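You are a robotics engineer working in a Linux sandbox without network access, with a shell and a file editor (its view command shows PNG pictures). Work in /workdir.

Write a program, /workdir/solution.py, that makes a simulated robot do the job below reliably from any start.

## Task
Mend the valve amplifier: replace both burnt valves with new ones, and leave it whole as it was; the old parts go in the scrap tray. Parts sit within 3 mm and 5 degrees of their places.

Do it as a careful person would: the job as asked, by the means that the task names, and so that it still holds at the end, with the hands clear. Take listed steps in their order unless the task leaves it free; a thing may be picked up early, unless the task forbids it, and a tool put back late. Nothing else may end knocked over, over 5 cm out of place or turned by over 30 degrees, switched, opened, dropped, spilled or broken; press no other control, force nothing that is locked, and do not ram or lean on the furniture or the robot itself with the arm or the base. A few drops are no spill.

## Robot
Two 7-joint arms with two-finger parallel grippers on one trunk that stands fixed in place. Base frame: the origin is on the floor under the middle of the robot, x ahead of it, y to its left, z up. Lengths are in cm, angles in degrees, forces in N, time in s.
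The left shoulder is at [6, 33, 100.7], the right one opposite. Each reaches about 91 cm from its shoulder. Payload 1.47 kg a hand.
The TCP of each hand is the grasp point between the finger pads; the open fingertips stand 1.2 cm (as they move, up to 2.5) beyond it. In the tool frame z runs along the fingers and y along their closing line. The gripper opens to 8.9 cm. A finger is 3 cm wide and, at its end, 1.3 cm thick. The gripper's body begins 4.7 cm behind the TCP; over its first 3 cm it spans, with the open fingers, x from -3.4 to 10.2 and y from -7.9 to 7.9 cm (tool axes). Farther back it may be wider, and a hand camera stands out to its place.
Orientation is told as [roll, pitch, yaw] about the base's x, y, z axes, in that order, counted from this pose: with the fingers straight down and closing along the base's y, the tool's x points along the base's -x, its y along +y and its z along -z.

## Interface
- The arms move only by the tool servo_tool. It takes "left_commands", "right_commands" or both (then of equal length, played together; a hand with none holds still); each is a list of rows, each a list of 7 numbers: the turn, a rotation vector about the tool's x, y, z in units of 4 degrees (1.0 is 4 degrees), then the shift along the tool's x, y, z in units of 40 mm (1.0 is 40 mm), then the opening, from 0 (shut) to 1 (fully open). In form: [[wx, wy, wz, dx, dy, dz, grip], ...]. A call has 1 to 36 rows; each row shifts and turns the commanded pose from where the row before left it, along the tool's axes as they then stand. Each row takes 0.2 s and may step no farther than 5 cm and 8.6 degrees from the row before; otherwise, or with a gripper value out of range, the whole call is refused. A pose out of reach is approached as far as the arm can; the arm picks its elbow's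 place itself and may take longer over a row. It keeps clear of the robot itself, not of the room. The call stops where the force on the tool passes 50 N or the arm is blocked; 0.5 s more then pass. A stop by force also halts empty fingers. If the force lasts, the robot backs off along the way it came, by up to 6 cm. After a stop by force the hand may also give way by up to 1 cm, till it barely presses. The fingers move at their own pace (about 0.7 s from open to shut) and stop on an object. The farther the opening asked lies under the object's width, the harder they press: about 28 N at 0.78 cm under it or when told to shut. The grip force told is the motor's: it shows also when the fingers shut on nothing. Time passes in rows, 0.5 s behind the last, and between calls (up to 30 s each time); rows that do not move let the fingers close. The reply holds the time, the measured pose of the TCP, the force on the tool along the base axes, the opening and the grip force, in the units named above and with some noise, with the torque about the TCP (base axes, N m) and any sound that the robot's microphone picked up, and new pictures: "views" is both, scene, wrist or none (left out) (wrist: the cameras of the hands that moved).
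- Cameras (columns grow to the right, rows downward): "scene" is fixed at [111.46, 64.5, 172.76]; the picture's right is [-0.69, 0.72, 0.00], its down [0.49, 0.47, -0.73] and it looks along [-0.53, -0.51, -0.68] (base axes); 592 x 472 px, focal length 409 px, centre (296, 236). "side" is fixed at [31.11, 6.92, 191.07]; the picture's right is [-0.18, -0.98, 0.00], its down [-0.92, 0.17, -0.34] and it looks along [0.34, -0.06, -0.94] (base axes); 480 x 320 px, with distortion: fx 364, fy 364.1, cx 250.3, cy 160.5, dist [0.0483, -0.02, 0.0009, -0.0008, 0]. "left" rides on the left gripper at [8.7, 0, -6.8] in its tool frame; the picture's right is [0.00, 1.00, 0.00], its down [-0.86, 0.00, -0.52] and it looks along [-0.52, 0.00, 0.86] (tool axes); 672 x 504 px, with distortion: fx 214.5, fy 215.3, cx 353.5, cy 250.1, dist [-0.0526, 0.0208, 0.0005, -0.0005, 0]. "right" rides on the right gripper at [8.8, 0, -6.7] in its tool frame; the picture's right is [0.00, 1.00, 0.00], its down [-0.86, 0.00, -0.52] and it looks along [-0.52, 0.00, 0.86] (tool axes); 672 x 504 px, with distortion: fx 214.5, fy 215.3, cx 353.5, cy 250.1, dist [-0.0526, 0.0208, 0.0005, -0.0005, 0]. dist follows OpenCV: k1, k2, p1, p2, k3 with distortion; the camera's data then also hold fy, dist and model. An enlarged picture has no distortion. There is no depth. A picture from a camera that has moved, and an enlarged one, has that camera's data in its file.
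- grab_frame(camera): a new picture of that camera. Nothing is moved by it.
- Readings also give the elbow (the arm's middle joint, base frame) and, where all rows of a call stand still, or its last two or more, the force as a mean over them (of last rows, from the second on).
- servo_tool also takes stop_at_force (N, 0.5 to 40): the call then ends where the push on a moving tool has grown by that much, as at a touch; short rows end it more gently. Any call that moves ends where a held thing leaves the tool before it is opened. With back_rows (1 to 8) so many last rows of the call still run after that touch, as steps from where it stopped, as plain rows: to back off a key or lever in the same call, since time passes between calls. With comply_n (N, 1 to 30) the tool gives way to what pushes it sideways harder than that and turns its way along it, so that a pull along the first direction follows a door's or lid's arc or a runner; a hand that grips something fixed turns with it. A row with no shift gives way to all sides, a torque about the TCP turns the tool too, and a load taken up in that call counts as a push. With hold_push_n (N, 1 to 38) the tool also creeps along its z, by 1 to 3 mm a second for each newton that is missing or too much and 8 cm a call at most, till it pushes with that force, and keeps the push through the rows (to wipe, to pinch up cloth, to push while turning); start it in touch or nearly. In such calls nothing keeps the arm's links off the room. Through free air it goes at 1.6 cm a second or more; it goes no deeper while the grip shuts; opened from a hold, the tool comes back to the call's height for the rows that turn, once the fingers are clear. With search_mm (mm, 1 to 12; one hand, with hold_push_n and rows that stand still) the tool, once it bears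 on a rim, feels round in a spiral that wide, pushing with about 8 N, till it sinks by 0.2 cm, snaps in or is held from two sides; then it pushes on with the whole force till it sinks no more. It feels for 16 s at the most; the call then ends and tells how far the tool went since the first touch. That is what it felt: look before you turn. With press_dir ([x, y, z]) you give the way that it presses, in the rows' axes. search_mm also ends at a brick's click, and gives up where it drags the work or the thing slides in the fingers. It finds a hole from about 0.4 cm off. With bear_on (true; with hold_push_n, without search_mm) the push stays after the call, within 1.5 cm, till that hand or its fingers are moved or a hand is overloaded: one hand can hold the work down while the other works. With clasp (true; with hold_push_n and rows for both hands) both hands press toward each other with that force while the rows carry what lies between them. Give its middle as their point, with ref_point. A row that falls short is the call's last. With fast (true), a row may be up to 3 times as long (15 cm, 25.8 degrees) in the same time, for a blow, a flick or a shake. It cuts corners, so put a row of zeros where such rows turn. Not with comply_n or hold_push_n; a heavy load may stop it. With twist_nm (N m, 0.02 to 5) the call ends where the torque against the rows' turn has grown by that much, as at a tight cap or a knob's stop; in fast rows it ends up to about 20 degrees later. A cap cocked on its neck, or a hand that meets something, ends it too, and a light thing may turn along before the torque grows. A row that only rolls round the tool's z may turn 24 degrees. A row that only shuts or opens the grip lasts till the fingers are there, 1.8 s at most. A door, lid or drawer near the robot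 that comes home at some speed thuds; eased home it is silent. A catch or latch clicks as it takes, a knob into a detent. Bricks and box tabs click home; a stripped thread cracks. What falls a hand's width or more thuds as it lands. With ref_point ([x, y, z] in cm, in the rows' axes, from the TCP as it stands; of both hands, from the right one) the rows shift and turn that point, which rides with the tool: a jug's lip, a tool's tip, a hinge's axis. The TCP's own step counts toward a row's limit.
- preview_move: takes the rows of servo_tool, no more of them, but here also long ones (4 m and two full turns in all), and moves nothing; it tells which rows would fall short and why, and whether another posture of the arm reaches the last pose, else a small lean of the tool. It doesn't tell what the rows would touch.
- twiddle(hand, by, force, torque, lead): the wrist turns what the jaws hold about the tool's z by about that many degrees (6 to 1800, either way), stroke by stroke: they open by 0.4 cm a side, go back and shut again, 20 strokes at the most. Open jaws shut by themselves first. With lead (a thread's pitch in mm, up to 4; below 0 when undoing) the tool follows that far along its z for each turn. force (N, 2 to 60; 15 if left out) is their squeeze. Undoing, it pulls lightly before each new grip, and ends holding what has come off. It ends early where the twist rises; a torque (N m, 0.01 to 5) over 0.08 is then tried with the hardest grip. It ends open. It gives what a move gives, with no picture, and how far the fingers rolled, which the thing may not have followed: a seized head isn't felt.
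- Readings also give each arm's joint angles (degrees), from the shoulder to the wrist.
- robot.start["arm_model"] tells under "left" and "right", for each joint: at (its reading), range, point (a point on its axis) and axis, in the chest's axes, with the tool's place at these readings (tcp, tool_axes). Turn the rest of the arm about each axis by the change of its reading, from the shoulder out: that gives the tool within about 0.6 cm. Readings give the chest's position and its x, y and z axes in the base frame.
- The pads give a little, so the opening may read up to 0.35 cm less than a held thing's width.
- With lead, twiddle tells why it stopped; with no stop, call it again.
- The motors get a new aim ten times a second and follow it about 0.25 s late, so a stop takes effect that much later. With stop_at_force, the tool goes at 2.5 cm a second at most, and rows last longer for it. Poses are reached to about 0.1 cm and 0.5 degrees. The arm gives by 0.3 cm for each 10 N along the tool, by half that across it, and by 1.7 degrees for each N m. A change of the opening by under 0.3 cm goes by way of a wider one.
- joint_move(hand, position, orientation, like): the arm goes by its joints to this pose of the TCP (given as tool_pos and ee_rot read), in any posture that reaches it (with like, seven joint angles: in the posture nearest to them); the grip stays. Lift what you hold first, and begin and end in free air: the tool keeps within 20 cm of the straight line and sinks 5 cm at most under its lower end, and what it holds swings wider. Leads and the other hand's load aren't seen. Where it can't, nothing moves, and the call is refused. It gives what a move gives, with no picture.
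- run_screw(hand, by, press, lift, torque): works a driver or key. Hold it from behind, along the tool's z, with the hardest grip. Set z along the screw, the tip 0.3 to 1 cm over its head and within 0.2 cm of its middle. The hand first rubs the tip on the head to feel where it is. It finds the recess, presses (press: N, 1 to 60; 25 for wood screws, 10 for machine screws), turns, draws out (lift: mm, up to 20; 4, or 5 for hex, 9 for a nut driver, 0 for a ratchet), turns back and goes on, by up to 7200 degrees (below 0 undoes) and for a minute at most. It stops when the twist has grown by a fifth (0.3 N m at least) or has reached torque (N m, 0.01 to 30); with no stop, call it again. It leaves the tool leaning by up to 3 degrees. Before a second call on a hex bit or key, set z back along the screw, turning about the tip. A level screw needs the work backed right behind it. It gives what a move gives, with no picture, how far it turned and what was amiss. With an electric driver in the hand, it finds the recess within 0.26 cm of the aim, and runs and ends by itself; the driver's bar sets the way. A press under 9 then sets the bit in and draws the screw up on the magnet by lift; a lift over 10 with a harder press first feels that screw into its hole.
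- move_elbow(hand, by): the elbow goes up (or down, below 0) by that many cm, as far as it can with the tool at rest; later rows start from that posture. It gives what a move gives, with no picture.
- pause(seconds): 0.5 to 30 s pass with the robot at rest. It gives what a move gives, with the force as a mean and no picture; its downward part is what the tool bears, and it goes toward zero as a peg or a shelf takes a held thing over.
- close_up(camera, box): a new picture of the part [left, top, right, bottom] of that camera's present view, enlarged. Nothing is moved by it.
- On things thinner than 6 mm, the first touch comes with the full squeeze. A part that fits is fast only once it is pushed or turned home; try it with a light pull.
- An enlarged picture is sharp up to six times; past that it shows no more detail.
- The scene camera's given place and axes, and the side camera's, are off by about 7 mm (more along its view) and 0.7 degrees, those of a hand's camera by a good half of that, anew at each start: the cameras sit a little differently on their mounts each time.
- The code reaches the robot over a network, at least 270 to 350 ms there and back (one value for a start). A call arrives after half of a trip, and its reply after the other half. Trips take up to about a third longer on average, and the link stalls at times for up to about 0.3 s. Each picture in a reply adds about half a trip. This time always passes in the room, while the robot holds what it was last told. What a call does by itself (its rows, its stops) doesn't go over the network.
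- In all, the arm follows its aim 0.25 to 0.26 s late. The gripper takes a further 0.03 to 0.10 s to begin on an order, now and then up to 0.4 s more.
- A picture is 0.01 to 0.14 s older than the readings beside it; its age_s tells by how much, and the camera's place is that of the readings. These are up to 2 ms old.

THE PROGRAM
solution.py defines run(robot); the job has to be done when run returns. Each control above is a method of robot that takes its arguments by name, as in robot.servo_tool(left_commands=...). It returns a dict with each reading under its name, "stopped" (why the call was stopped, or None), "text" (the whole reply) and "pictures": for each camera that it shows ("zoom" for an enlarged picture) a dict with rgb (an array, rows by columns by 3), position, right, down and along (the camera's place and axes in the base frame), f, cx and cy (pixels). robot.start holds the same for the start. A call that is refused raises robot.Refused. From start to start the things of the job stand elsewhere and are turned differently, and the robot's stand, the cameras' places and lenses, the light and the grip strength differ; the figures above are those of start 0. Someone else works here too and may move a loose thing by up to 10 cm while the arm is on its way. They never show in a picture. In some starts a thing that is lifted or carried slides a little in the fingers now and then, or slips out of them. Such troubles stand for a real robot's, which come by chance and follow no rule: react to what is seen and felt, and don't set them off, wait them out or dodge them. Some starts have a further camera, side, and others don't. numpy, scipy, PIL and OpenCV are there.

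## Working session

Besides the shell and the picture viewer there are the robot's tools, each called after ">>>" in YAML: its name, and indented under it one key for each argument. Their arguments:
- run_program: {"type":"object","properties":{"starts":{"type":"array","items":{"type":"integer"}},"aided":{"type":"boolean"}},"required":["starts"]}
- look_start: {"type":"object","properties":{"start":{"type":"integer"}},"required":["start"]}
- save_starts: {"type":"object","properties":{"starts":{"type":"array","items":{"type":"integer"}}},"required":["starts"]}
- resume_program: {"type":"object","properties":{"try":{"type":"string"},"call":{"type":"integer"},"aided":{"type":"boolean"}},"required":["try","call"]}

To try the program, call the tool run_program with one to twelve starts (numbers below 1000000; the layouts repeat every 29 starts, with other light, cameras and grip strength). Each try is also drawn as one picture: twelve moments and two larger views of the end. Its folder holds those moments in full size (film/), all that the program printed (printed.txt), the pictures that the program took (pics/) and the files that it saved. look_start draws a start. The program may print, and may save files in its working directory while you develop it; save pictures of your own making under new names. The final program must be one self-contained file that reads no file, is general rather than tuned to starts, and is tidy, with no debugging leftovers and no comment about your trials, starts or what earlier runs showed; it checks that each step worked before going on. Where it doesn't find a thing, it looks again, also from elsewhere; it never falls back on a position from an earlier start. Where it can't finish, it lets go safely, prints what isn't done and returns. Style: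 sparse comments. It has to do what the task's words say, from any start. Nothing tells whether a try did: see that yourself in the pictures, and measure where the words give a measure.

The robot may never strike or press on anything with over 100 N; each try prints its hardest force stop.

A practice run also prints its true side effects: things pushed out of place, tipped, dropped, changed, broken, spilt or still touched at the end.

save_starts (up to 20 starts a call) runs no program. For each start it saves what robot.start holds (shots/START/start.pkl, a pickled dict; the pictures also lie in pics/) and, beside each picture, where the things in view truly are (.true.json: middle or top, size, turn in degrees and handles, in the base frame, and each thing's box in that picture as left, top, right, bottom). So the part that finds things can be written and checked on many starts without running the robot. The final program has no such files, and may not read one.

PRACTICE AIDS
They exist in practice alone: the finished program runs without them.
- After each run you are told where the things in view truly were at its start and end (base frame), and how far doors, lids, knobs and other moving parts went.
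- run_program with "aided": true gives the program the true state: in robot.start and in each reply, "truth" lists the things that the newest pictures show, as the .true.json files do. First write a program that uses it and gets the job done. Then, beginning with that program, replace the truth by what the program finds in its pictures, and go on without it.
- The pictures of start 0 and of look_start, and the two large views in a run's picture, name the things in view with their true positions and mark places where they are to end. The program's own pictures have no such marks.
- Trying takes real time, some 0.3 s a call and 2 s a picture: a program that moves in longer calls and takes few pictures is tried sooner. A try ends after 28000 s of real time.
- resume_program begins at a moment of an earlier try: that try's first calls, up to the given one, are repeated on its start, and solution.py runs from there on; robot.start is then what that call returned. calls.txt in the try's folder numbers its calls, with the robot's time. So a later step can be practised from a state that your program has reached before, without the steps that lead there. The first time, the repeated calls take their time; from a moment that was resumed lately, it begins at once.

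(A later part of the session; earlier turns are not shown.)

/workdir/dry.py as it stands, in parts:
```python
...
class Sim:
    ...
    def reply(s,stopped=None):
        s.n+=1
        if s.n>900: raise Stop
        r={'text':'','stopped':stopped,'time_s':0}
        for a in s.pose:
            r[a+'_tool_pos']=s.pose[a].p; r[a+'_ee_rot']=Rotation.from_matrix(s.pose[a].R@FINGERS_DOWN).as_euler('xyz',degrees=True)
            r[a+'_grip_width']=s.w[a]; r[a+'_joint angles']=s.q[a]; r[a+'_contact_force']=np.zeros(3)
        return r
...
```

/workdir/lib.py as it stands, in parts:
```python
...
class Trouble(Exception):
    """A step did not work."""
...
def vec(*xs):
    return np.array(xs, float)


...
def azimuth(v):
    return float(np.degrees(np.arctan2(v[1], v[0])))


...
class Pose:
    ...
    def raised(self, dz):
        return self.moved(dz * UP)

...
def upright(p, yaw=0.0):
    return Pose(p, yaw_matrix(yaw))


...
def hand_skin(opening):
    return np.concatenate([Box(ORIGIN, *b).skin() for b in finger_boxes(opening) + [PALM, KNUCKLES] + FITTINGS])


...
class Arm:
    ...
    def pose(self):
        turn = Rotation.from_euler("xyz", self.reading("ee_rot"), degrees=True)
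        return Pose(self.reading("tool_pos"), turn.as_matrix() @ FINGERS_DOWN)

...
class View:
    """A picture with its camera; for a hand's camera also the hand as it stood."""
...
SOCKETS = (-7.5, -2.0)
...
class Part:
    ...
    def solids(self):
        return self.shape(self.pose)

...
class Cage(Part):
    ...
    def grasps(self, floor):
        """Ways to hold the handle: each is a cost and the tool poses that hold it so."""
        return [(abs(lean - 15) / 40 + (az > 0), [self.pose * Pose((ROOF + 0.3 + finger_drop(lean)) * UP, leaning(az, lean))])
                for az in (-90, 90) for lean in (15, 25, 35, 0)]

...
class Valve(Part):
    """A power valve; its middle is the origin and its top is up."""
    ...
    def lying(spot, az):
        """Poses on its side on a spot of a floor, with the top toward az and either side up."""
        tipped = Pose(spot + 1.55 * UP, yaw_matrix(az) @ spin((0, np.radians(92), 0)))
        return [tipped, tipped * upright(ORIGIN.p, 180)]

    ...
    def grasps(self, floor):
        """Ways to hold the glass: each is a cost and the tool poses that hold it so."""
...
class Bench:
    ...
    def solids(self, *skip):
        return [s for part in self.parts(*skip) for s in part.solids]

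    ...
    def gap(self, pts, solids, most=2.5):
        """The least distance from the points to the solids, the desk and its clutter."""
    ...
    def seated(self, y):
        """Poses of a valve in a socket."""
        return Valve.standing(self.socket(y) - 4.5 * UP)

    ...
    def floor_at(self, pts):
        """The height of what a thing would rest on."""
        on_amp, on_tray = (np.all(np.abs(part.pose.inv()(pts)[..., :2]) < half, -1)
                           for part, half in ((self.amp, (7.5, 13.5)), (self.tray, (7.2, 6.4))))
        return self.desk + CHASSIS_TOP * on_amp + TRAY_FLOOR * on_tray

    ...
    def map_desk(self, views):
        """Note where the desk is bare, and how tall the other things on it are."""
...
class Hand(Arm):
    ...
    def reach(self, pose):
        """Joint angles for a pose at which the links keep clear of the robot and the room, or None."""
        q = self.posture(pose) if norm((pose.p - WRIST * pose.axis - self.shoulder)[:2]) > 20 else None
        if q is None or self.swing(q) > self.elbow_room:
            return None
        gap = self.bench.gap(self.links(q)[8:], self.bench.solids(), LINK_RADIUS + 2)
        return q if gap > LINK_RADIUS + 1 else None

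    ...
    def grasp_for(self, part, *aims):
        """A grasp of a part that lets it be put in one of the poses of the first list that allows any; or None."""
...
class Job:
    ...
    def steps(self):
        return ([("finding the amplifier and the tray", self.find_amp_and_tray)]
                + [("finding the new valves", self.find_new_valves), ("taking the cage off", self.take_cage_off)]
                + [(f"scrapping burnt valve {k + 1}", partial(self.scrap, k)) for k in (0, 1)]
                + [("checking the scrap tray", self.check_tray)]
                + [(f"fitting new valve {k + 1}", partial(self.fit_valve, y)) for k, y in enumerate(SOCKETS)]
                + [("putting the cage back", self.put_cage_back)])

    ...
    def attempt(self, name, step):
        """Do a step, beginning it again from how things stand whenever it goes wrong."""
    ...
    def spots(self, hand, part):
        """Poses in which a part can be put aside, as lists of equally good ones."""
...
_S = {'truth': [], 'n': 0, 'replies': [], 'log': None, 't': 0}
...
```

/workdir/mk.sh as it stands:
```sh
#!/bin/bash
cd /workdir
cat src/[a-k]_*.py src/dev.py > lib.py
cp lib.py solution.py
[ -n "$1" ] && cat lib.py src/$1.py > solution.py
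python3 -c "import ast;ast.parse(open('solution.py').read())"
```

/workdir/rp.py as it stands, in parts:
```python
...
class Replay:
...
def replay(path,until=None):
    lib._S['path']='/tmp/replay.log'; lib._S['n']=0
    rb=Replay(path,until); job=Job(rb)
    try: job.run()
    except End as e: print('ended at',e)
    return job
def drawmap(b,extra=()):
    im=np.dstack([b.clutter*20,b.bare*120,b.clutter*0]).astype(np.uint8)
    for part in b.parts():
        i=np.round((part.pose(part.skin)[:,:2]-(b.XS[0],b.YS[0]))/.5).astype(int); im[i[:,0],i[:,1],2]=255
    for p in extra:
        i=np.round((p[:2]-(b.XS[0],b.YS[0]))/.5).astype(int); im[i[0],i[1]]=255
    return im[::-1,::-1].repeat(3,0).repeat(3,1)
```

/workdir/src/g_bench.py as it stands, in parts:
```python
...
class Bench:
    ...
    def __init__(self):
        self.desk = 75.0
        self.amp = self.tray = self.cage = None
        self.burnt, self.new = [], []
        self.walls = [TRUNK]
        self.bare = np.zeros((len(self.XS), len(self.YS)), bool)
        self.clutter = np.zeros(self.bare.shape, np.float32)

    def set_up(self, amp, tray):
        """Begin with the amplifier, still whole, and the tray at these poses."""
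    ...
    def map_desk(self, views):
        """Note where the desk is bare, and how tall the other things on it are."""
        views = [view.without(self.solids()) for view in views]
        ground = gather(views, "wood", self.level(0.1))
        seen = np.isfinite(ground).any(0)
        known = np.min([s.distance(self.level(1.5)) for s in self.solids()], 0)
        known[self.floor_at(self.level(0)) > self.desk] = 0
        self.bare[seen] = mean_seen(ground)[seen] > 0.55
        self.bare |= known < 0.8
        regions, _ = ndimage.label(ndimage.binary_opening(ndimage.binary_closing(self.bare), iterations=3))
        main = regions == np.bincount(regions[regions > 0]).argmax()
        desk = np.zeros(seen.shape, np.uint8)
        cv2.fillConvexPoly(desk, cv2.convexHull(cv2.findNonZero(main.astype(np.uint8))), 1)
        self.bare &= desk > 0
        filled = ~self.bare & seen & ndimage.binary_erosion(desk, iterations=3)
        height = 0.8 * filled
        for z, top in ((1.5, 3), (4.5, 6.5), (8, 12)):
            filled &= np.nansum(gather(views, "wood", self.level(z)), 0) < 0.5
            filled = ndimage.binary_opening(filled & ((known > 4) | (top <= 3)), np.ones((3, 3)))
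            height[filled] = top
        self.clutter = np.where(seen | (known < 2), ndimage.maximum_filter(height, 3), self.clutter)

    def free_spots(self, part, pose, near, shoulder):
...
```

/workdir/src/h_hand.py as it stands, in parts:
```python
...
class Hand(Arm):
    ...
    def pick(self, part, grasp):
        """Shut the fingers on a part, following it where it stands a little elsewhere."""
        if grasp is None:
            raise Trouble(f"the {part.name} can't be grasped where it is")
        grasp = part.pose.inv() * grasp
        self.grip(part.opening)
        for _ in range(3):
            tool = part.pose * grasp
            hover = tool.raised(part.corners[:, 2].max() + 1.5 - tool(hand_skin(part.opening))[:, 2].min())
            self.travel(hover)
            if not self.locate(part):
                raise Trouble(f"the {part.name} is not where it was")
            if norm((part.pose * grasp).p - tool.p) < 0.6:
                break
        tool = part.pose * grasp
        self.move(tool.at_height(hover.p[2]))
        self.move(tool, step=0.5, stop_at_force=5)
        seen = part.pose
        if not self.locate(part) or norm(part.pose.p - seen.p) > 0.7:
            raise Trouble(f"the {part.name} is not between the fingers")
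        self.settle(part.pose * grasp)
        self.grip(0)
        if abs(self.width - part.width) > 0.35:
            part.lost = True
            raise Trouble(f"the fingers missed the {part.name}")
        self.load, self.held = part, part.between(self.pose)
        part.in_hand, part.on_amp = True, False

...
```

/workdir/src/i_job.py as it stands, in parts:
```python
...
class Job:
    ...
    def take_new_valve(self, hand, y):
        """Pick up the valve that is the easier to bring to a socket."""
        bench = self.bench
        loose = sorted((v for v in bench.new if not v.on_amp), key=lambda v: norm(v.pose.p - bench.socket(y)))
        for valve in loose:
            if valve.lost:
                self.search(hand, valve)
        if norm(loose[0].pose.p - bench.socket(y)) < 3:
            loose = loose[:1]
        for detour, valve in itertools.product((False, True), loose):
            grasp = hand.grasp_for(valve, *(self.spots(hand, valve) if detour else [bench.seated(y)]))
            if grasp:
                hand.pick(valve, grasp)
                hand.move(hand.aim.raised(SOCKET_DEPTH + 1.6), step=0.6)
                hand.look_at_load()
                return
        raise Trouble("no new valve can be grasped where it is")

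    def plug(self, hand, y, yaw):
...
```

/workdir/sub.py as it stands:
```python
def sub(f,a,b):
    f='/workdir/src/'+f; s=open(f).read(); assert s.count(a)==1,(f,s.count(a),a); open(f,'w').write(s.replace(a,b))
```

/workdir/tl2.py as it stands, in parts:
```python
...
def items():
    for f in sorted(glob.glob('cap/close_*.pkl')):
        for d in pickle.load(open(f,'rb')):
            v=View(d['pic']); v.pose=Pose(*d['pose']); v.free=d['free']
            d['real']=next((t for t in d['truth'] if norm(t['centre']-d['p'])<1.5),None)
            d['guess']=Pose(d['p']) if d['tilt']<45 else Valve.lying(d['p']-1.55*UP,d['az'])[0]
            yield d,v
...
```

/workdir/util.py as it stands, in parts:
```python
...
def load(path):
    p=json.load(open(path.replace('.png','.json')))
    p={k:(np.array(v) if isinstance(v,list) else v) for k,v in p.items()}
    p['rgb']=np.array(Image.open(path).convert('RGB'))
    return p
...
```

```bash
cd /workdir; ./mk.sh; cat lg.sh; grep -n '^#' runs/028_start24/log.txt | cut -c1-220 | tail -90; cat dry.py; cat src/x2.py
```

```text
#!/bin/bash
# usage: lg.sh run from-pattern count
grep -v -e candidate -e ' pic ' runs/$1/log.txt | grep -m1 -A${3:-40} -e "$2" | sed -e 's/  */ /g' -e 's/true yaw/ty/' | cut -c1-190
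1:# == finding the amplifier and the tray  
21:# desk  74.9 4 [ 8.21 -0.15 -6.18]
42:# desk  75.15 6 [ 8.93 -0.19 -7.66]
43:# find amp [54.75 -2.03 75.15] yaw 0.1 tilt 0.0 az 0 0.49
44:# find tray [ 53.4  -26.19  75.15] yaw -0.1 tilt 0.0 az -0 0.55
45:# == finding the new valves  
46:# candidate [48.86 40.98 76.62] yaw -90.0 tilt 92.0 az 82 0.4
51:# locate valve [48.83 40.97 76.67] yaw -90.0 tilt 92.0 az 83 0.58 ERR [-0.07  0.07  0.07] true yaw -11.0 tilt 92
52:# candidate [60.14 20.29 79.63] yaw 0.0 tilt 0.0 az 0 0.58
57:# locate valve [60.19 20.3  79.63] yaw 0.0 tilt 0.0 az 0 0.8 ERR [-0.01  0.    0.13] true yaw -142.0 tilt 0
58:# == taking the cage off  
64:# locate cage [51.65 -2.01 80.65] yaw -0.0 tilt 0.0 az -0 0.74 ERR [ 0.05 -0.01  0.17] true yaw -90.0 tilt 0
68:# locate cage [51.59 -1.99 80.65] yaw 0.0 tilt 0.0 az 0 0.73 ERR [-0.01  0.01  0.17] true yaw -90.0 tilt 0
74:# in hand cage [51.54 -1.86 82.78] yaw 0.0 tilt 0.0 az -68 [0.78 0.79] [-0. -0. -0.] ERR [0.04 0.04 0.1 ] true yaw -90.0 tilt 0
78:# in hand cage [51.39 -1.91 90.99] yaw 0.0 tilt 0.1 az -46 [0.8  0.81] [0. 0. 0.] ERR [-0.    0.08  0.11] true yaw -90.0 tilt 0
84:# in hand cage [62.9  62.11 77.35] yaw 0.1 tilt 0.1 az -46 [0.82 0.84] [ 0.  0. -0.] ERR [ 0.01 -0.    0.07] true yaw -90.0 tilt 0
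88:# lowered  True [ 0.09 -0.17 -0.01] ERR [-0.    0.03  0.06] true yaw -90.0 tilt 0
92:# locate cage [63.07 61.85 75.15] yaw 0.3 tilt 0.0 az -90 0.77 ERR [-0.03  0.05  0.17] true yaw -90.0 tilt 0
93:# == scrapping burnt valve 1  
100:# locate burnt valve [51.59 -9.41 84.05] yaw 0.0 tilt 0.0 az 0 0.68 ERR [-0.01  0.09  0.15] true yaw -90.0 tilt 0
104:# locate burnt valve [51.62 -9.41 84.05] yaw 0.0 tilt 0.0 az 0 0.5 ERR [0.02 0.09 0.15] true yaw -90.0 tilt 0
110:# DROP burnt valve [ 51.2  -17.25  89.25] yaw -126.0 tilt 0.1 az -123 [ -3.55 -15.22  14.1 ]
111:# TRUTH burnt valve [56.0, -30.2, 77.0] yaw -119.0 tilt 92
114:# !! scrapping burnt valve 1: the burnt valve slipped out of the fingers  
116:# == scrapping burnt valve 1  
128:# candidate [ 55.98 -30.03  77.07] yaw -0.0 tilt 91.8 az 154 0.47
132:# locate valve [ 56.01 -30.06  77.04] yaw 0.0 tilt 91.8 az 154 0.61 ERR [ -4.19 -50.36  -2.46] true yaw -142.0 tilt 0
133:# LANDED  [([-3.2, -2.0, 8.8], -90.0, 0), ([1.2, -28.2, 1.9], -119.0, 92)]  ERR [0.01 0.14 0.04] true yaw -119.0 tilt 92
134:# == scrapping burnt valve 2  
139:# locate burnt valve [51.6  -3.94 84.05] yaw 0.0 tilt 0.0 az 0 0.7 ERR [-0.    0.06  0.15] true yaw -90.0 tilt 0
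143:# locate burnt valve [51.61 -3.89 84.05] yaw 0.0 tilt 0.0 az 0 0.56 ERR [0.01 0.11 0.15] true yaw -90.0 tilt 0
148:# DROP burnt valve [52.47 -7.39 88.04] yaw -128.2 tilt 0.0 az 0 [-2.28 -5.37 12.9 ]
149:# TRUTH burnt valve [55.6, -11.1, 82.1] yaw -176.0 tilt 92
152:# !! scrapping burnt valve 2: the burnt valve slipped out of the fingers  
155:# == scrapping burnt valve 2  
167:# candidate [ 55.65 -11.12  82.03] yaw 90.0 tilt 92.0 az -87 0.47
172:# locate valve [ 55.61 -11.15  82.04] yaw 90.0 tilt 92.0 az -87 0.71 ERR [ -4.59 -31.45   2.54] true yaw -142.0 tilt 0
173:# LANDED  [([0.8, -9.1, 7.0], -176.0, 92), ([1.2, -28.2, 1.9], -119.0, 92)]  ERR [ 0.01 -0.05 -0.06] true yaw -176.0 tilt 92
178:# locate burnt valve [ 55.62 -11.14  81.94] yaw 90.0 tilt 92.0 az -87 0.78 ERR [ 0.02 -0.04 -0.16] true yaw -176.0 tilt 92
182:# locate burnt valve [ 55.67 -11.02  81.99] yaw 90.0 tilt 92.0 az -87 0.78 ERR [ 0.07  0.08 -0.11] true yaw -176.0 tilt 92
190:# tray [ 53.98 -26.28  75.15] yaw -0.7 tilt 0.0 az -0 0.58 0.0 ERR [0.98 0.32 0.15] true yaw -90.0 tilt 0
192:# in hand burnt valve [ 56.18 -23.38  84.49] yaw 164.7 tilt 1.4 az 57 [0.7  0.77 0.79] [-0.03 -0.01 -0.04] ERR [ 0.08  0.02 -0.01] true yaw -128.0 tilt 1
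196:# lowered  True [-0.04  0.   -0.14] ERR [0.06 0.02 0.01] true yaw -128.0 tilt 1
200:# locate burnt valve [ 56.07 -23.35  80.05] yaw 165.0 tilt 0.0 az -14 0.76 ERR [0.07 0.05 0.15] true yaw -128.0 tilt 0
201:# == checking the scrap tray  
207:# locate burnt valve [ 56.   -30.04  77.04] yaw 0.0 tilt 91.8 az 154 0.51 ERR [0.   0.16 0.04] true yaw -119.0 tilt 92
209:# locate burnt valve [ 56.01 -23.32  80.05] yaw 165.0 tilt 0.0 az -14 0.83 ERR [0.01 0.08 0.15] true yaw -128.0 tilt 0
210:# == fitting new valve 1  
216:# locate new valve [60.2  20.32 79.63] yaw 0.0 tilt 0.0 az 0 0.8 ERR [0.   0.02 0.13] true yaw -142.0 tilt 0
220:# locate new valve [60.14 20.3  79.63] yaw 0.0 tilt 0.0 az 0 0.76 ERR [-0.06 -0.    0.13] true yaw -142.0 tilt 0
226:# in hand new valve [60.15 20.17 82.64] yaw 165.1 tilt 0.1 az 75 [0.74 0.75] [ 0. -0. -0.] ERR [-0.05  0.07  0.14] true yaw -142.0 tilt 1
228:# DROP new valve [59.13 16.56 85.54] yaw 163.1 tilt 0.1 az -16 [ 4.37 18.58 10.39]
229:# TRUTH power valve [52.3, 17.9, 76.6] yaw 170.0 tilt 92
231:# TRUTH power valve [51.7, 18.6, 76.6] yaw 128.0 tilt 92
233:# !! fitting new valve 1: the new valve slipped out of the fingers  
235:# == fitting new valve 1  
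252:# candidate [51.58 18.6  76.67] yaw -0.0 tilt 91.6 az -144 0.46
257:# locate valve [51.57 18.55 76.65] yaw -0.0 tilt 91.6 az -145 0.64 ERR [-0.13 -0.05  0.05] true yaw 128.0 tilt 92
258:# LANDED  [([-3.1, 20.6, 1.5], 128.0, 92), ([-5.9, 42.9, 1.5], -11.0, 92)]  ERR [-0.13 -0.05  0.05] true yaw 128.0 tilt 92
264:# locate new valve [51.63 18.52 76.75] yaw -0.0 tilt 91.6 az -145 0.73 ERR [-0.07 -0.08  0.15] true yaw 128.0 tilt 92
268:# locate new valve [51.59 18.52 76.77] yaw -0.0 tilt 91.6 az -145 0.74 ERR [-0.11 -0.08  0.17] true yaw 128.0 tilt 92
274:# in hand new valve [51.58 18.57 79.73] yaw -134.4 tilt 91.6 az -145 [0.74 0.76] [ 0.  0. -0.] ERR [-0.12 -0.03  0.23] true yaw 128.0 tilt 92
280:# amp [54.57 -2.1  75.15] yaw 0.1 tilt 0.0 az 0 0.49 0.21 ERR [-0.23 -0.1   0.18] true yaw -90.0 tilt 0
282:# in hand new valve [51.69 -9.54 87.45] yaw 179.9 tilt 0.2 az -32 [0.66 0.67 0.67] [-0. -0.  0.] ERR [-0.21 -0.04  0.05] true yaw -140.0 tilt 1
286:# lowered  True [-0.02  0.09 -0.05] ERR [-0.22 -0.02  0.1 ] true yaw -140.0 tilt 0
295:# in hand new valve [51.37 -9.52 84.01] yaw -179.9 tilt 0.2 az 140 [0.68 0.69 0.69] [0. 0. 0.] ERR [-0.23 -0.02  0.11] true yaw -140.0 tilt 0
296:# pushed  [-0.02  0.09 -0.04] ERR [-0.23 -0.02  0.11] true yaw -140.0 tilt 0
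299:# pull  5.8 0.3 0.0
304:# locate new valve [51.35 -9.48 84.05] yaw 180.0 tilt 0.0 az 0 0.72 ERR [-0.25  0.02  0.15] true yaw -140.0 tilt 0
305:# == fitting new valve 2  
306:# !! fitting new valve 2: no new valve can be grasped where it is  
307:# == fitting new valve 2  
308:# !! fitting new valve 2: no new valve can be grasped where it is  
309:# == fitting new valve 2  
310:# !! fitting new valve 2: no new valve can be grasped where it is  
311:# == fitting new valve 2  
312:# !! fitting new valve 2: no new valve can be grasped where it is  
"""Kinematic dry run with stubbed vision: checks planning and logic."""
import lib, pickle, util, sys, time, io, contextlib
from lib import *
class Stop(BaseException): pass
class Dummy:
    pose=Pose((0,0,500))
    def without(s,*a): return s
    showing=without
class Sim:
    class Refused(Exception): pass
    def __init__(s,n,seed=None,lying=0.0,events=0.0,at=None):
        s.start=pickle.load(open(f'shots/{n}/start.pkl','rb')); s.rng=np.random.default_rng(seed); s.events=events
        s.rd={k:v for k,v in s.start.items() if k.startswith(('left_','right_'))}
        s.arms={a:Arm(s,a,s.rd) for a in('left','right')}; s.pose={a:h.pose for a,h in s.arms.items()}; s.q={a:h.joints for a,h in s.arms.items()}
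        s.w={'left':8.88,'right':8.88}; s.load={'left':None,'right':None}; s.n=0; s.warn={}; s.pics=0; s.sw0=s.arms['right'].swing(s.q['right']); s.maxsw=0; s.log=[]
        T=util.truth(n)
        if at:
            c=next(t for t in T if t['name']=='valve cage')['centre']; d=vec(at[0]-c[0]-3.2,at[1]-c[1],0); T=[dict(t,centre=t['centre']+d) for t in T if 'centre' in t]
        get=lambda nm:[t for t in T if t['name']==nm]
        c=get('valve cage')[0]['centre']; A=s.A=vec(c[0]+3.2,c[1],75); amp=upright(A)
        s.amp=Amp('amp',amp); s.tray=Tray('tray',upright(A+(-1.8,-24.5,0))); s.cage=Cage('cage',amp*Pose((ROW,0,5.5)))
        s.burnt=[BurntValve('burnt',upright(amp((ROW,y,SEATED)))) for y in SOCKETS]
        s.new=[Valve('new',upright(t['centre']) if t['tilt']<45 else Valve.lying(vec(*t['centre'][:2],75),{0:-5,24:85,27:190}[n%29])[0]) for t in get('power valve')]
        h=get('valve holder'); s.holder=Box(upright((*h[0]['centre'][:2],75),h[0]['yaw']) if h else upright(A+(-6,25,0),-90),(-6.5,-3,0),(6.5,3,2.6))
        s.fixed=[s.holder,Box(Pose(A),(19,36,0),(40,56,11)),Box(Pose(A),(20,57,0),(45,85,7)),Box(Pose(A),(-15,82,0),(30,110,10))]
        s.wall=A[1]-46.5
        for v in s.new:
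            if s.rng.random()<lying: s.displace(v,lie=True)
    def parts(s): return [s.amp,s.tray,s.cage]+s.burnt+s.new
    def displace(s,part,lie=False,r=10):
        for _ in range(200):
            p=part.pose.p+s.rng.uniform(2,r)*heading(s.rng.uniform(0,360))
            if lie: P=Valve.lying(vec(*p[:2],75),s.rng.uniform(0,360))[0]
            else: P=Pose(p,yaw_matrix(s.rng.uniform(-20,20))@part.pose.R)
            pts=P(part.skin); others=[x for o in s.parts() if o is not part for x in o.solids]+s.fixed
            if pts[:,0].min()>s.A[0]-14.5 and pts[:,1].min()>s.A[1]-37.5 and pts[:,0].max()<s.A[0]+20 and min(x.distance(pts).min() for x in others)>1.0 and not (part is not s.tray and s.tray.holds(p)):
                if part is s.tray:
                    for v in s.burnt:
                        if part.holds(v.pose.p): v.pose=P*part.pose.inv()*v.pose
                part.pose=P; s.log.append(f'moved {part.name} {(P.p-s.A)[:2]} az {azimuth(P.axis):.0f}'); return
    def flag(s,k,v): s.warn[k]=min(s.warn.get(k,9e9),round(float(v),2))
    def check(s,a,contact=False):
        P=s.pose[a]; L=s.load[a]; hand=P(hand_skin(round(s.w[a],1))); arm=s.arms[a]
        for o in s.parts():
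            if L and o is L[0]: continue
            for x in o.solids:
                if norm(x.middle-P.p)<x.reach+20:
                    g=x.distance(hand).min()
                    if g<-0.1 and not(o is s.cage and g>-0.15): s.flag(f'hand {a[0]}/{o.name}',g)
                    if L and not(o is s.amp or (L[0] is s.cage and o in s.burnt+s.new and norm((s.cage.pose.p-s.amp.pose((ROW,0,0)))[:2])<1.5)):
                        g=x.distance(L[0].pose(L[0].skin)).min()
                        if g<0: s.flag(f'load {L[0].name}/{o.name}',g)
        for x in s.fixed:
            g=x.distance(hand).min()
            if g<0.1: s.flag('hand/fixed',g)
        if hand[:,2].min()<75.1: s.flag('hand/desk',hand[:,2].min()-75)
        if a=='right':
            sw=arm.swing(s.q[a]); s.maxsw=max(s.maxsw,sw)
            room=-33-s.wall-sw
            if room<1.0 and sw>s.sw0+0.2: s.flag('wall',room)
            if hand[:,1].min()-s.wall<1.5: s.flag('hand/wall',hand[:,1].min()-s.wall)
        o='left' if a=='right' else 'right'
        g=Box(s.pose[o],(-6,-9,-25),(11,9,2.5)).distance(np.vstack([hand,arm.links(s.q[a])])).min()
        if g<4: s.flag('other hand',g)
    def reply(s,stopped=None):
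        s.n+=1
        if s.n>900: raise Stop
        r={'text':'','stopped':stopped,'time_s':0}
        for a in s.pose:
            r[a+'_tool_pos']=s.pose[a].p; r[a+'_ee_rot']=Rotation.from_matrix(s.pose[a].R@FINGERS_DOWN).as_euler('xyz',degrees=True)
            r[a+'_grip_width']=s.w[a]; r[a+'_joint angles']=s.q[a]; r[a+'_contact_force']=np.zeros(3)
        return r
    def rest(s,part):
        p=part.pose.p; loc=s.amp.pose.inv()(p)
        if part is s.cage: return 80.5 if abs(loc[0])<7 and abs(loc[1])<13 else 75
        if any(norm(loc[:2]-(ROW,y))<0.4 for y in SOCKETS): return 75+SEATED
        return (79.5 if part.stands else 76.55)+0.4*np.all(np.abs(s.tray.pose.inv()(p)[:2])<(7,6))
    def maybe_move(s,a):
        if s.events and s.rng.random()<s.events:
            c=[p for p in [s.tray,s.cage]+s.new if not any(L and L[0] is p for L in s.load.values()) and p.corners[:,2].min()<75.5 and 6<norm((p.pose.p-s.pose[a].p)[:2])<25]
            if c: s.displace(c[s.rng.integers(len(c))])
    def servo_tool(s,left_commands=None,right_commands=None,stop_at_force=None,**k):
        a='left' if left_commands else 'right'; rows=left_commands or right_commands; arm=s.arms[a]
        assert 1<=len(rows)<=36
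        for r in rows:
            assert norm(r[3:6])*4<=5 and norm(r[:3])*4<=8.6 and 0<=r[6]<=1,r
            P=s.pose[a]=s.pose[a]*Pose(4*np.array(r[3:6]),spin(np.radians(4*np.array(r[:3]))))
            seed=s.q[a].copy(); seed[2]*=0.9; q=arm.solve(P,seed)
            if q is None: s.flag(f'reach {a[0]}',-1); s.log.append(f'reach {P.p} {s.q[a].round()}')
            else: s.q[a]=q
            want=r[6]*8.9; L=s.load[a]
            if L:
                L[0].pose=P*L[1]
                if want>L[0].width: s.load[a]=None; s.w[a]=want; s.flag('drop',-(L[0].pose.p[2]-s.rest(L[0]))) if L[0].pose.p[2]-s.rest(L[0])>0.3 else None
                elif stop_at_force and L[0].pose.p[2]<s.rest(L[0]):
                    s.pose[a]=P.raised(s.rest(L[0])-L[0].pose.p[2]); L[0].pose=s.pose[a]*L[1]; return s.reply('touch')
            else:
                s.w[a]=want
                for o in [s.cage]+s.burnt+s.new:
                    if want<o.width and min(x.distance(P([(0,0,1),(0,0,2.3),(-1.2,0,2.2),(1.2,0,2.2)])).min() for x in (o.solids if o is not s.cage else o.solids[3:4]))<0 and (o is s.cage or norm((s.cage.pose.p-o.pose.p)[:2])>9):
                        s.load[a]=(o,P.inv()*o.pose); s.w[a]=o.width; s.log.append(f'grasp {o.name} tilt {o.pose.tilt:.0f} az {azimuth(P.R[:,1])+90:.0f} lean {180-P.tilt:.0f}'); break
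            s.check(a)
        if len(rows)>8: s.maybe_move(a)
        return s.reply()
    def joint_move(s,hand,position,orientation,like):
        arm=s.arms[hand]; q0=s.q[hand]; q1=np.array(like)
        for t in np.linspace(0,1,12)[1:]:
            s.q[hand]=q0+t*(q1-q0); s.pose[hand]=arm.forward(s.q[hand])[0]; s.check(hand)
        s.pose[hand]=Pose(position,Rotation.from_euler('xyz',orientation,degrees=True).as_matrix()@FINGERS_DOWN); s.maybe_move(hand)
        return s.reply()
    def pause(s,seconds): return s.reply()
def stub(s):
    def pic(*a,**k): s.pics+=1; return Dummy()
    Hand.look_at_tray=lambda h:h.bench.tray.offset(s.tray.pose)<2; Arm.look=pic; Arm.zoom=pic; Hand.holds_fast=lambda h:True
    lib.calibrate=lambda *a:75.0; lib.best_views=lambda v,*a:v
    def match(outline,pose):
        c=[p for p in s.parts() if (p.outline is outline if not callable(outline) else (callable(p.outline) and p.outline==outline))]
        return min(c,key=lambda p:norm(p.pose.p-pose.p))
    def fit(views,outline,pose,spread,fine=0):
        t=match(outline,pose); T=t.pose
        if isinstance(t,Valve):
            ax=np.cross(pose.axis,T.axis); T=Pose(T.p,spin(unit(ax)*np.radians(angle(pose.axis,T.axis)))@pose.R if norm(ax)>1e-6 else pose.R)
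        ok=norm(T.p-pose.p)<max(spread[:3])+0.2 and T.turn_to(pose)<max(spread[3:])+2
        return (T,0.7) if ok else (pose,0.1)
    lib.fit=fit; lib.quality=lambda v,o,p,*a:fit(v,o,p,(0.1,)*6)[1]
    Bench.spot_amp=lambda b,v:s.A+(1.5,-1.5,0); Bench.find_amp=lambda b,*a:s.amp.pose; Bench.find_tray=lambda b,*a:s.tray.pose; Bench.find_cage=lambda b,*a:s.cage.pose
    def find_valves(b,views,kind,middle,radius,*skip):
        for v in s.burnt+s.new:
            if type(v) is kind and norm((v.pose.p-middle)[:2])<radius and min(x.distance(v.pose.p) for x in b.solids(*skip))>0.5: yield v.pose
    Bench.guess_valves=find_valves
    def map_desk(b,views):
        g=b.level(1); d=g-s.A; b.bare=(d[...,0]>-15.3)&(d[...,1]>-38)&(d[...,0]<45)&(d[...,1]<85); b.clutter[:]=0
        cord=(d[...,0]>11.5)&(d[...,1]<32)&(d[...,1]>-22)&((np.round(d[...,0]*2)%12)<2); b.bare&=~cord; b.clutter[cord]=0.8
        for x in s.fixed:
            dist=x.distance(g); b.bare&=dist>0.3; b.clutter[dist<0.8]=3 if x is s.holder else 12
        b.clutter[s.holder.distance(g)<-0.9]=3; b.clutter[Box(s.holder.pose,(-4.5,-1.5,0),(4.5,1.5,3)).distance(g)<0]=6.5
    Bench.map_desk=map_desk
def dry(n,verbose=False,**k):
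    lib._S['path']='/tmp/dry.log'; lib.note=lambda *a,**k:None; Arm.call=lib._call0
    s=Sim(n,**k); stub(s); out=io.StringIO(); t=time.time()
    with contextlib.redirect_stdout(out):
        try: Job(s).run()
        except Stop: print('TOO LONG')
    ok=all(s.tray.holds(v.pose.p) for v in s.burnt) and all(min(norm(v.pose.p-s.amp.pose((ROW,y,SEATED))) for v in s.new)<0.2 for y in SOCKETS) and norm(s.cage.pose.p-s.amp.pose((ROW,0,5.5)))<0.2
    lines=out.getvalue().strip().split('\n'); msgs=list(dict.fromkeys(lines[:-1]))
    print(n,'OK ' if ok else 'BAD',s.A[:2],'calls',s.n,'pics',s.pics,'%.0fs'%(time.time()-t),s.warn or '',msgs or '',[l for l in s.log if 'tilt 9' in l or 'moved' in l] if not ok else '',flush=True)
    if verbose: print('\n'.join(s.log[:40]))
    return s
if __name__=='__main__':
    k=eval('dict(%s)'%sys.argv[2]) if len(sys.argv)>2 else {}
    for n in eval(sys.argv[1]): dry(n,**dict(dict(seed=n),**k))


# practice harness: lets go of the load on purpose, to exercise the recovery
import os
def _claim():
    for k in range(1000):
        try: os.makedirs(f'/tmp/claim/{k}'); return k
        except FileExistsError: pass
_inj = {'when': None}
_servo0 = Arm.servo
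def _servo(self, rows, **options):
    if self.load and _inj['when']:
        P = self.aim
        for k, r in enumerate(rows):
            P = P * Pose(4 * np.array(r[3:6]), spin(np.radians(4 * np.array(r[:3]))))
            if _inj['when'](self, P * self.held):
                _inj['when'] = None
                g = (self.load.width + 1.5) / 8.9
                note('DROP ' + self.load.name, P * self.held, (P * self.held).p - self.bench.amp.pose.p)
                _servo0(self, rows[:k] + [r[:6] + [g] for r in rows[k:k + 3]] + [[0] * 6 + [g]])
                _servo0(self, [[0] * 7])
                return "the held thing left the tool"
    return _servo0(self, rows, **options)
Arm.servo = _servo
_search0 = Job.search
def _search(self, hand, part):
    try: _search0(self, hand, part)
    finally:
        name = {'new valve': 'power valve', 'cage': 'valve cage'}.get(part.name, part.name)
        note('LANDED', None, [(np.round(t['centre'] - self.bench.amp.pose.p, 1).tolist(), t['yaw'], t['tilt']) for t in things(_S, name)], 'lost' if part.lost else _err(part, part.pose))
Job.search = _search
def _scenario(job):
    k = _claim(); rng = np.random.default_rng(k); b = job.bench
    steps = job.steps()
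    if not (job.attempt(*steps[0]) and job.attempt(*steps[1])): return
    globals()['TRIES'] = 4
    dy = lambda pose: (pose.p - b.amp.pose.p)[1]
    if k < 0:
        for n in range(2):
            D = 2 + (1.3 * k + 5 * n) % 11
            _inj['when'] = lambda h, p: dy(p) > D
            if not job.attempt(*steps[2]): return
            D = 4 + (1.3 * k + 5 * n + 4) % 11
            _inj['when'] = lambda h, p: dy(p) < D
            if not job.attempt(*steps[-1]): return
        return
    if not job.attempt(*steps[2]): return
    for n in (3, 4):
        D = -3 - (2.3 * k + 9 * n) % 20
        _inj['when'] = lambda h, p: dy(p) < D and p.p[2] > b.desk + 12
        if not job.attempt(*steps[n]): return
    _inj['when'] = None
    if not job.attempt(*steps[5]): return
    for n in (6, 7):
        D = 24 - (3.7 * k + 9 * n) % 28
        _inj['when'] = lambda h, p: dy(p) < D
        if not job.attempt(*steps[n]): return
    _inj['when'] = None
    job.attempt(*steps[8])
Job.run = _scenario
```

```bash
cd /workdir; cat > t24.py <<'EOF'
import lib, rp, pickle, numpy as np
from lib import *
from PIL import Image
# rebuild the state by hand from the recorded views
d=pickle.load(open('runs/028_start24/replay.pkl','rb'))
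rb=rp.Replay('runs/028_start24'); lib._S['path']='/tmp/replay.log'
job=Job(rb)
st=job.steps()
job.attempt(*st[0]); job.attempt(*st[1])
b=job.bench; h=job.left
print([v.pose.p for v in b.new], b.desk)
Image.fromarray(rp.drawmap(b)).save('v/m1.png')
v=b.new[0]
def test():
    for y in SOCKETS:
        print(y, h.grasp_for(v,b.seated(y)) is not None)
    print('detour',h.grasp_for(v,*job.spots(h,v)) is not None)
    skin, others = hand_skin(v.opening), b.solids(v)
    for cost,tools in v.grasps(b.floor_at(v.pose.p)):
        t=tools[0]; print(round(cost,2), t.p, 'az %.0f lean %.0f'%(azimuth(t.R[:,1])+90,180-t.tilt),'gap %.2f'%b.gap(t(skin),others,1.5), h.reach(t) is not None, h.reach(t.raised(7)) is not None)
test()
b.cage.pose=upright((63.07,61.85,75.15),0.3); b.cage.on_amp=False
print('--- cage parked'); test()
EOF
python3 t24.py
```

```text
[array([48.83, 40.97, 76.67]), array([60.19, 20.3 , 79.63])] 75.14922851991855
-7.5 False
-2.0 False
detour True
0 [49.05 42.61 78.31] az 83 lean 27 gap 0.41 True True
0.25 [49.22 43.99 78.31] az 83 lean 27 gap 0.41 True True
0.3 [49.02 42.41 78.2 ] az 83 lean 15 gap 0.42 True True
0.55 [49.2 43.8 78.2] az 83 lean 15 gap 0.42 True True
0.6 [48.99 42.16 77.9 ] az 83 lean 0 gap 0.42 True True
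0.85 [49.17 43.54 77.9 ] az 83 lean 0 gap 0.42 True True
0.9 [48.95 41.9  78.2 ] az 83 lean 15 gap 0.42 True True
1.15 [49.13 43.29 78.2 ] az 83 lean 15 gap 0.42 True True
1.2 [48.91 41.59 78.32] az 83 lean 35 gap 0.40 True True
1.45 [49.09 42.97 78.32] az 83 lean 35 gap 0.40 True True
0.2 [49.09 42.94 78.14] az 263 lean 52 gap 0.38 True True
0.45 [49.27 44.32 78.14] az 263 lean 52 gap 0.38 True True
0.5 [49.07 42.79 78.29] az 263 lean 40 gap 0.40 True True
0.75 [49.25 44.18 78.29] az 263 lean 40 gap 0.40 True True
1.0 [49.04 42.57 78.3 ] az 263 lean 25 gap 0.41 True True
1.25 [49.22 43.96 78.3 ] az 263 lean 25 gap 0.41 True True
1.2 [48.99 42.16 77.9 ] az 263 lean 0 gap 0.42 True True
1.45 [49.17 43.54 77.9 ] az 263 lean 0 gap 0.42 True True
--- cage parked
-7.5 True
-2.0 True
detour True
0 [49.05 42.61 78.31] az 83 lean 27 gap 0.41 True True
0.25 [49.22 43.99 78.31] az 83 lean 27 gap 0.41 True True
0.3 [49.02 42.41 78.2 ] az 83 lean 15 gap 0.42 True True
0.55 [49.2 43.8 78.2] az 83 lean 15 gap 0.42 True True
0.6 [48.99 42.16 77.9 ] az 83 lean 0 gap 0.42 True True
0.85 [49.17 43.54 77.9 ] az 83 lean 0 gap 0.42 True True
0.9 [48.95 41.9  78.2 ] az 83 lean 15 gap 0.42 True True
1.15 [49.13 43.29 78.2 ] az 83 lean 15 gap 0.42 True True
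1.2 [48.91 41.59 78.32] az 83 lean 35 gap 0.40 True True
1.45 [49.09 42.97 78.32] az 83 lean 35 gap 0.40 True True
0.2 [49.09 42.94 78.14] az 263 lean 52 gap 0.38 True True
0.45 [49.27 44.32 78.14] az 263 lean 52 gap 0.38 True True
0.5 [49.07 42.79 78.29] az 263 lean 40 gap 0.40 True True
0.75 [49.25 44.18 78.29] az 263 lean 40 gap 0.40 True True
1.0 [49.04 42.57 78.3 ] az 263 lean 25 gap 0.41 True True
1.25 [49.22 43.96 78.3 ] az 263 lean 25 gap 0.41 True True
1.2 [48.99 42.16 77.9 ] az 263 lean 0 gap 0.42 True True
1.45 [49.17 43.54 77.9 ] az 263 lean 0 gap 0.42 True True
```

```bash
cd /workdir; sed -n 228,260p runs/028_start24/log.txt | cut -c1-150; cat >> t24.py <<'EOF'
L=open('runs/028_start24/log.txt').read().split('\n')
idx=[int(l.split()[0])-1 for l in L[234:252] if 'grab_frame' in l]
print(idx)
views=[]
off=0
for i in idx:
    j=next(j for j in range(i-6,i+7) if j==i+off) 
    print(i, rb.replies[i][0])
    # readings of the previous call
    k=i
    while 'left_tool_pos' not in rb.replies[k][2]: k-=1
    h.readings.update({a:c for a,c in rb.replies[k][2].items() if a.startswith('left_')})
    views.append(View(rb.reply(i)['pictures']['left'],h))
b.new[1].pose=Valve.lying(vec(51.57,18.55,b.desk),-145)[0]
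b.map_desk(views)
Image.fromarray(np.hstack([np.array(Image.open('v/m1.png')),rp.drawmap(b)])).save('v/m2.png')
Image.fromarray(np.hstack([x.rgb for x in views])).save('v/m3.png')
test()
EOF
python3 t24.py | tail -28
```

```text
# DROP new valve [59.13 16.56 85.54] yaw 163.1 tilt 0.1 az -16 [ 4.37 18.58 10.39]
# TRUTH power valve [52.3, 17.9, 76.6] yaw 170.0 tilt 92
 177 t282 L servo6 [58.52 14.75 90.53] az -18 tl 0 w 4.33 F[-1  0  0] J3 3 J7 2 sw 4.3   
# TRUTH power valve [51.7, 18.6, 76.6] yaw 128.0 tilt 92
 178 t284 L servo1 [58.53 14.74 90.5 ] az -18 tl 0 w 0.01 F[0 0 0] J3 3 J7 2 sw 4.3   
# !! fitting new valve 1: the new valve slipped out of the fingers  
 179 t286 L servo1 [58.53 14.75 90.5 ] az -18 tl 0 w 4.41 F[1 0 1] J3 3 J7 2 sw 4.3   
# == fitting new valve 1  
 180 t287 L servo1 [58.53 14.74 90.5 ] az -18 tl 0 w 8.86 F[0 0 0] J3 3 J7 2 sw 4.3   
 181 t288 L servo2 [58.42 14.78 95.42] az -18 tl 0 w 8.86 F[0 0 0] J3 3 J7 2 sw 4.4   
 182 t291 L joint [57.21 11.24 95.52] az 251 tl 5 w 8.86 F[0 0 0] J3 3 J7 -90 sw 4.3   
 183 t292 L servo1 [57.21 11.23 95.39] az 251 tl 5 w 8.86 F[0 0 0] J3 3 J7 -89 sw 4.3   
 184 t293 L pause [57.21 11.23 95.4 ] az 251 tl 5 w 8.86 F[-1  1  0] J3 3 J7 -89 sw 4.3   
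 185 pic grab_frame
 186 t295 L servo1 [57.21 11.24 95.51] az 251 tl 5 w 8.86 F[0 0 0] J3 3 J7 -89 sw 4.3   
 187 t298 L joint [56.84 15.21 95.93] az -19 tl 25 w 8.86 F[ 1 -1  0] J3 -4 J7 1 sw 5.2   
 188 t299 L servo1 [56.79 15.22 95.71] az -19 tl 25 w 8.86 F[0 0 0] J3 -4 J7 1 sw 5.2   
 189 t300 L pause [56.79 15.2  95.72] az -19 tl 25 w 8.86 F[ 0 -1  0] J3 -4 J7 1 sw 5.2   
 190 pic grab_frame
 191 t301 L servo1 [56.77 15.13 95.81] az -19 tl 25 w 8.86 F[1 0 0] J3 -4 J7 1 sw 5.2   
 192 t304 L joint [59.96 18.23 95.47] az 71 tl 5 w 8.86 F[0 0 0] J3 -0 J7 90 sw 4.3   
 193 t305 L servo1 [59.96 18.23 95.5 ] az 71 tl 5 w 8.86 F[0 0 0] J3 -0 J7 90 sw 4.3   
 194 t307 L pause [59.96 18.23 95.49] az 71 tl 5 w 8.86 F[0 0 0] J3 -0 J7 90 sw 4.3   
 195 pic grab_frame
# candidate [51.58 18.6  76.67] yaw -0.0 tilt 91.6 az -144 0.46
 196 t309 L servo1 [60.   18.32 95.73] az 71 tl 5 w 8.86 F[-1  1  1] J3 -0 J7 90 sw 4.3   
 197 t311 L servo4 [54.1  21.64 96.55] az 52 tl 10 w 8.86 F[1 0 0] J3 0 J7 75 sw 4.9   
 198 t312 L pause [54.1  21.64 96.53] az 52 tl 10 w 8.86 F[0 0 0] J3 0 J7 75 sw 4.9   
 199 pic close_up
# locate valve [51.57 18.55 76.65] yaw -0.0 tilt 91.6 az -145 0.64 ERR [-0.13 -0.05  0.05] true yaw 128.0 tilt 92
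# LANDED  [([-3.1, 20.6, 1.5], 128.0, 92), ([-5.9, 42.9, 1.5], -11.0, 92)]  ERR [-0.13 -0.05  0.05] true yaw 128.0 tilt 92
 200 t314 L servo1 [54.1  21.64 96.54] az 52 tl 10 w 4.00 F[0 0 0] J3 0 J7 75 sw 4.9   
 201 t315 L servo1 [54.02 21.54 96.76] az 52 tl 10 w 4.03 F[ 0 -1  0] J3 0 J7 75 sw 4.9   
1.25 [49.22 43.96 78.3 ] az 263 lean 25 gap 0.41 True True
1.2 [48.99 42.16 77.9 ] az 263 lean 0 gap 0.42 True True
1.45 [49.17 43.54 77.9 ] az 263 lean 0 gap 0.42 True True
[184, 189, 194]
184 grab_frame
189 grab_frame
194 grab_frame
-7.5 False
-2.0 False
detour False
0 [49.05 42.61 78.31] az 83 lean 27 gap -6.49 True True
0.25 [49.22 43.99 78.31] az 83 lean 27 gap -5.64 True True
0.3 [49.02 42.41 78.2 ] az 83 lean 15 gap -6.53 True True
0.55 [49.2 43.8 78.2] az 83 lean 15 gap -6.05 True True
0.6 [48.99 42.16 77.9 ] az 83 lean 0 gap -6.38 True True
0.85 [49.17 43.54 77.9 ] az 83 lean 0 gap -6.38 True True
0.9 [48.95 41.9  78.2 ] az 83 lean 15 gap -6.29 True True
1.15 [49.13 43.29 78.2 ] az 83 lean 15 gap -6.53 True True
1.2 [48.91 41.59 78.32] az 83 lean 35 gap -5.67 True True
1.45 [49.09 42.97 78.32] az 83 lean 35 gap -6.75 True True
0.2 [49.09 42.94 78.14] az 263 lean 52 gap -6.14 True True
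0.45 [49.27 44.32 78.14] az 263 lean 52 gap -2.62 True True
0.5 [49.07 42.79 78.29] az 263 lean 40 gap -6.36 True True
0.75 [49.25 44.18 78.29] az 263 lean 40 gap -2.94 True True
1.0 [49.04 42.57 78.3 ] az 263 lean 25 gap -6.44 True True
1.25 [49.22 43.96 78.3 ] az 263 lean 25 gap -5.65 True True
1.2 [48.99 42.16 77.9 ] az 263 lean 0 gap -6.38 True True
1.45 [49.17 43.54 77.9 ] az 263 lean 0 gap -6.38 True True
```

View /workdir/v/m2.png

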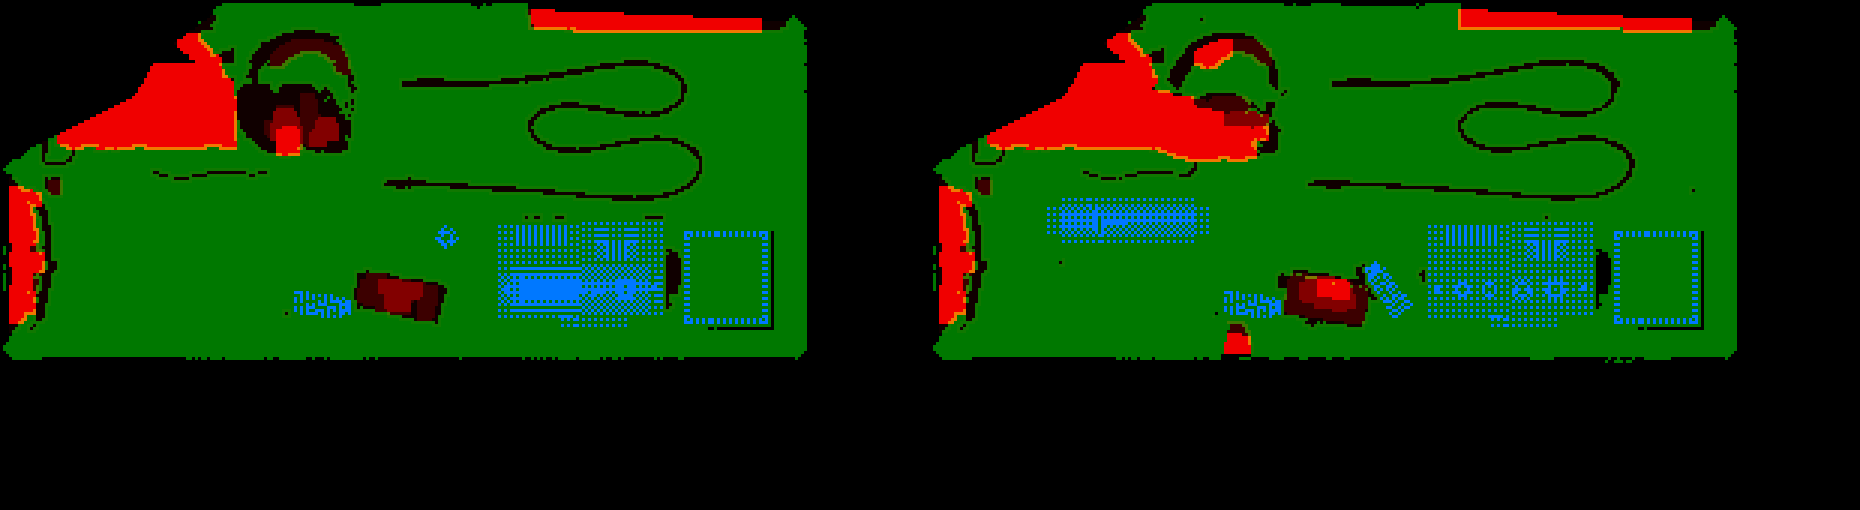

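View /workdir/v/m3.png

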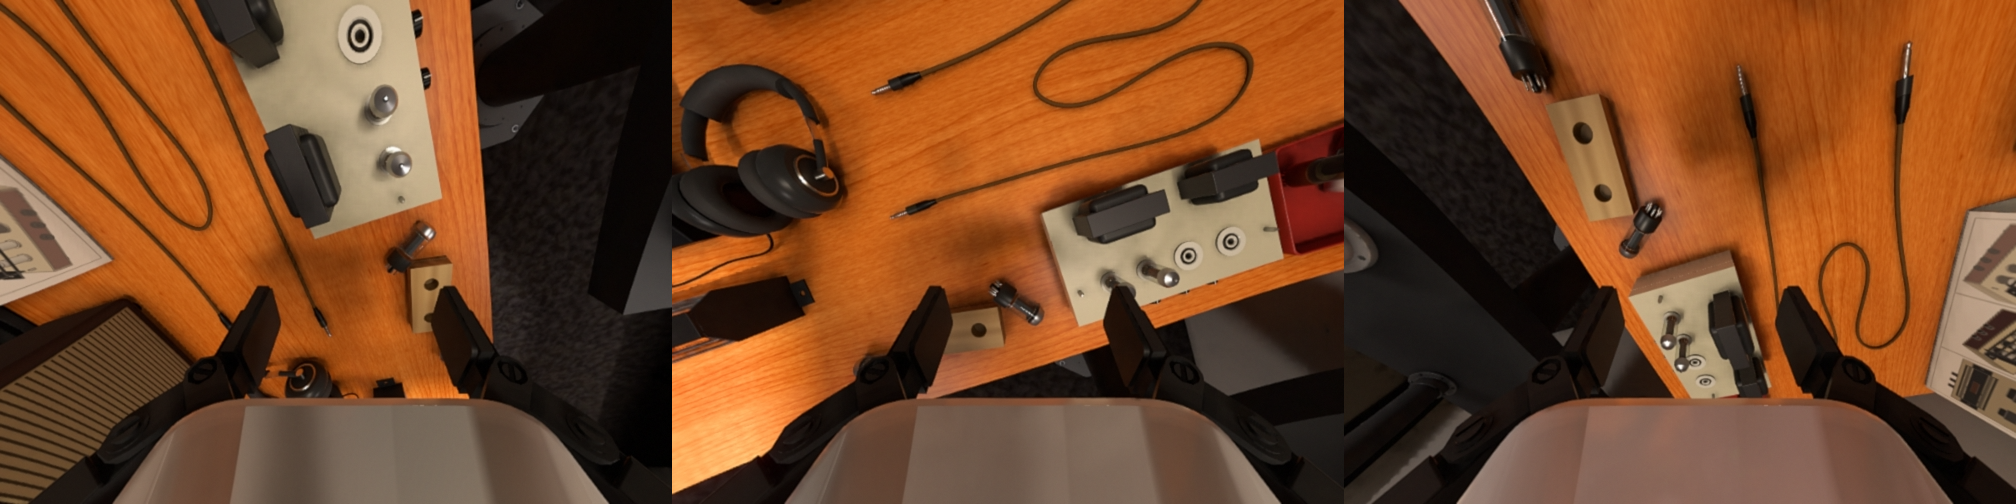

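```bash
cd /workdir; cat > /tmp/e.py <<'EOF'
from sub import sub
sub('g_bench.py', """        self.clutter = np.zeros(self.bare.shape, np.float32)
""", """        self.clutter = np.zeros(self.bare.shape, np.float32)
        self.looks = np.zeros(self.bare.shape, int)
""")
sub('g_bench.py', """        seen = np.isfinite(ground).any(0)
""", """        looks = np.isfinite(ground).sum(0)
        # One view alone doesn't overrule what several have shown.
        seen = looks >= np.clip(self.looks, 1, 2)
        self.looks = np.maximum(self.looks, looks)
""")
sub('g_bench.py', """        self.clutter = np.where(seen | (known < 2), ndimage.maximum_filter(height, 3), self.clutter)
""", """        height = np.minimum(ndimage.maximum_filter(height, 3), np.where(self.clutter > 1, self.clutter, np.inf))
        self.clutter = np.where(seen | (known < 2), height, self.clutter)
""")
sub('i_job.py', """                return
        raise Trouble("no new valve can be grasped where it is")""", """                return
        for valve in loose:
            valve.lost = True
        raise Trouble("no new valve can be grasped where it is")""")
sub('h_hand.py', """        if grasp is None:
            raise""", """        if grasp is None:
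            part.lost = True
            raise""")
EOF
cat sub.py; PYTHONPATH=. python3 /tmp/e.py; ./mk.sh; python3 t24.py | tail -22 | head -6
```

```text
def sub(f,a,b):
    f='/workdir/src/'+f; s=open(f).read(); assert s.count(a)==1,(f,s.count(a),a); open(f,'w').write(s.replace(a,b))
194 grab_frame
-7.5 True
-2.0 True
detour True
0 [49.05 42.61 78.31] az 83 lean 27 gap 0.41 True True
0.25 [49.22 43.99 78.31] az 83 lean 27 gap 0.41 True True
```

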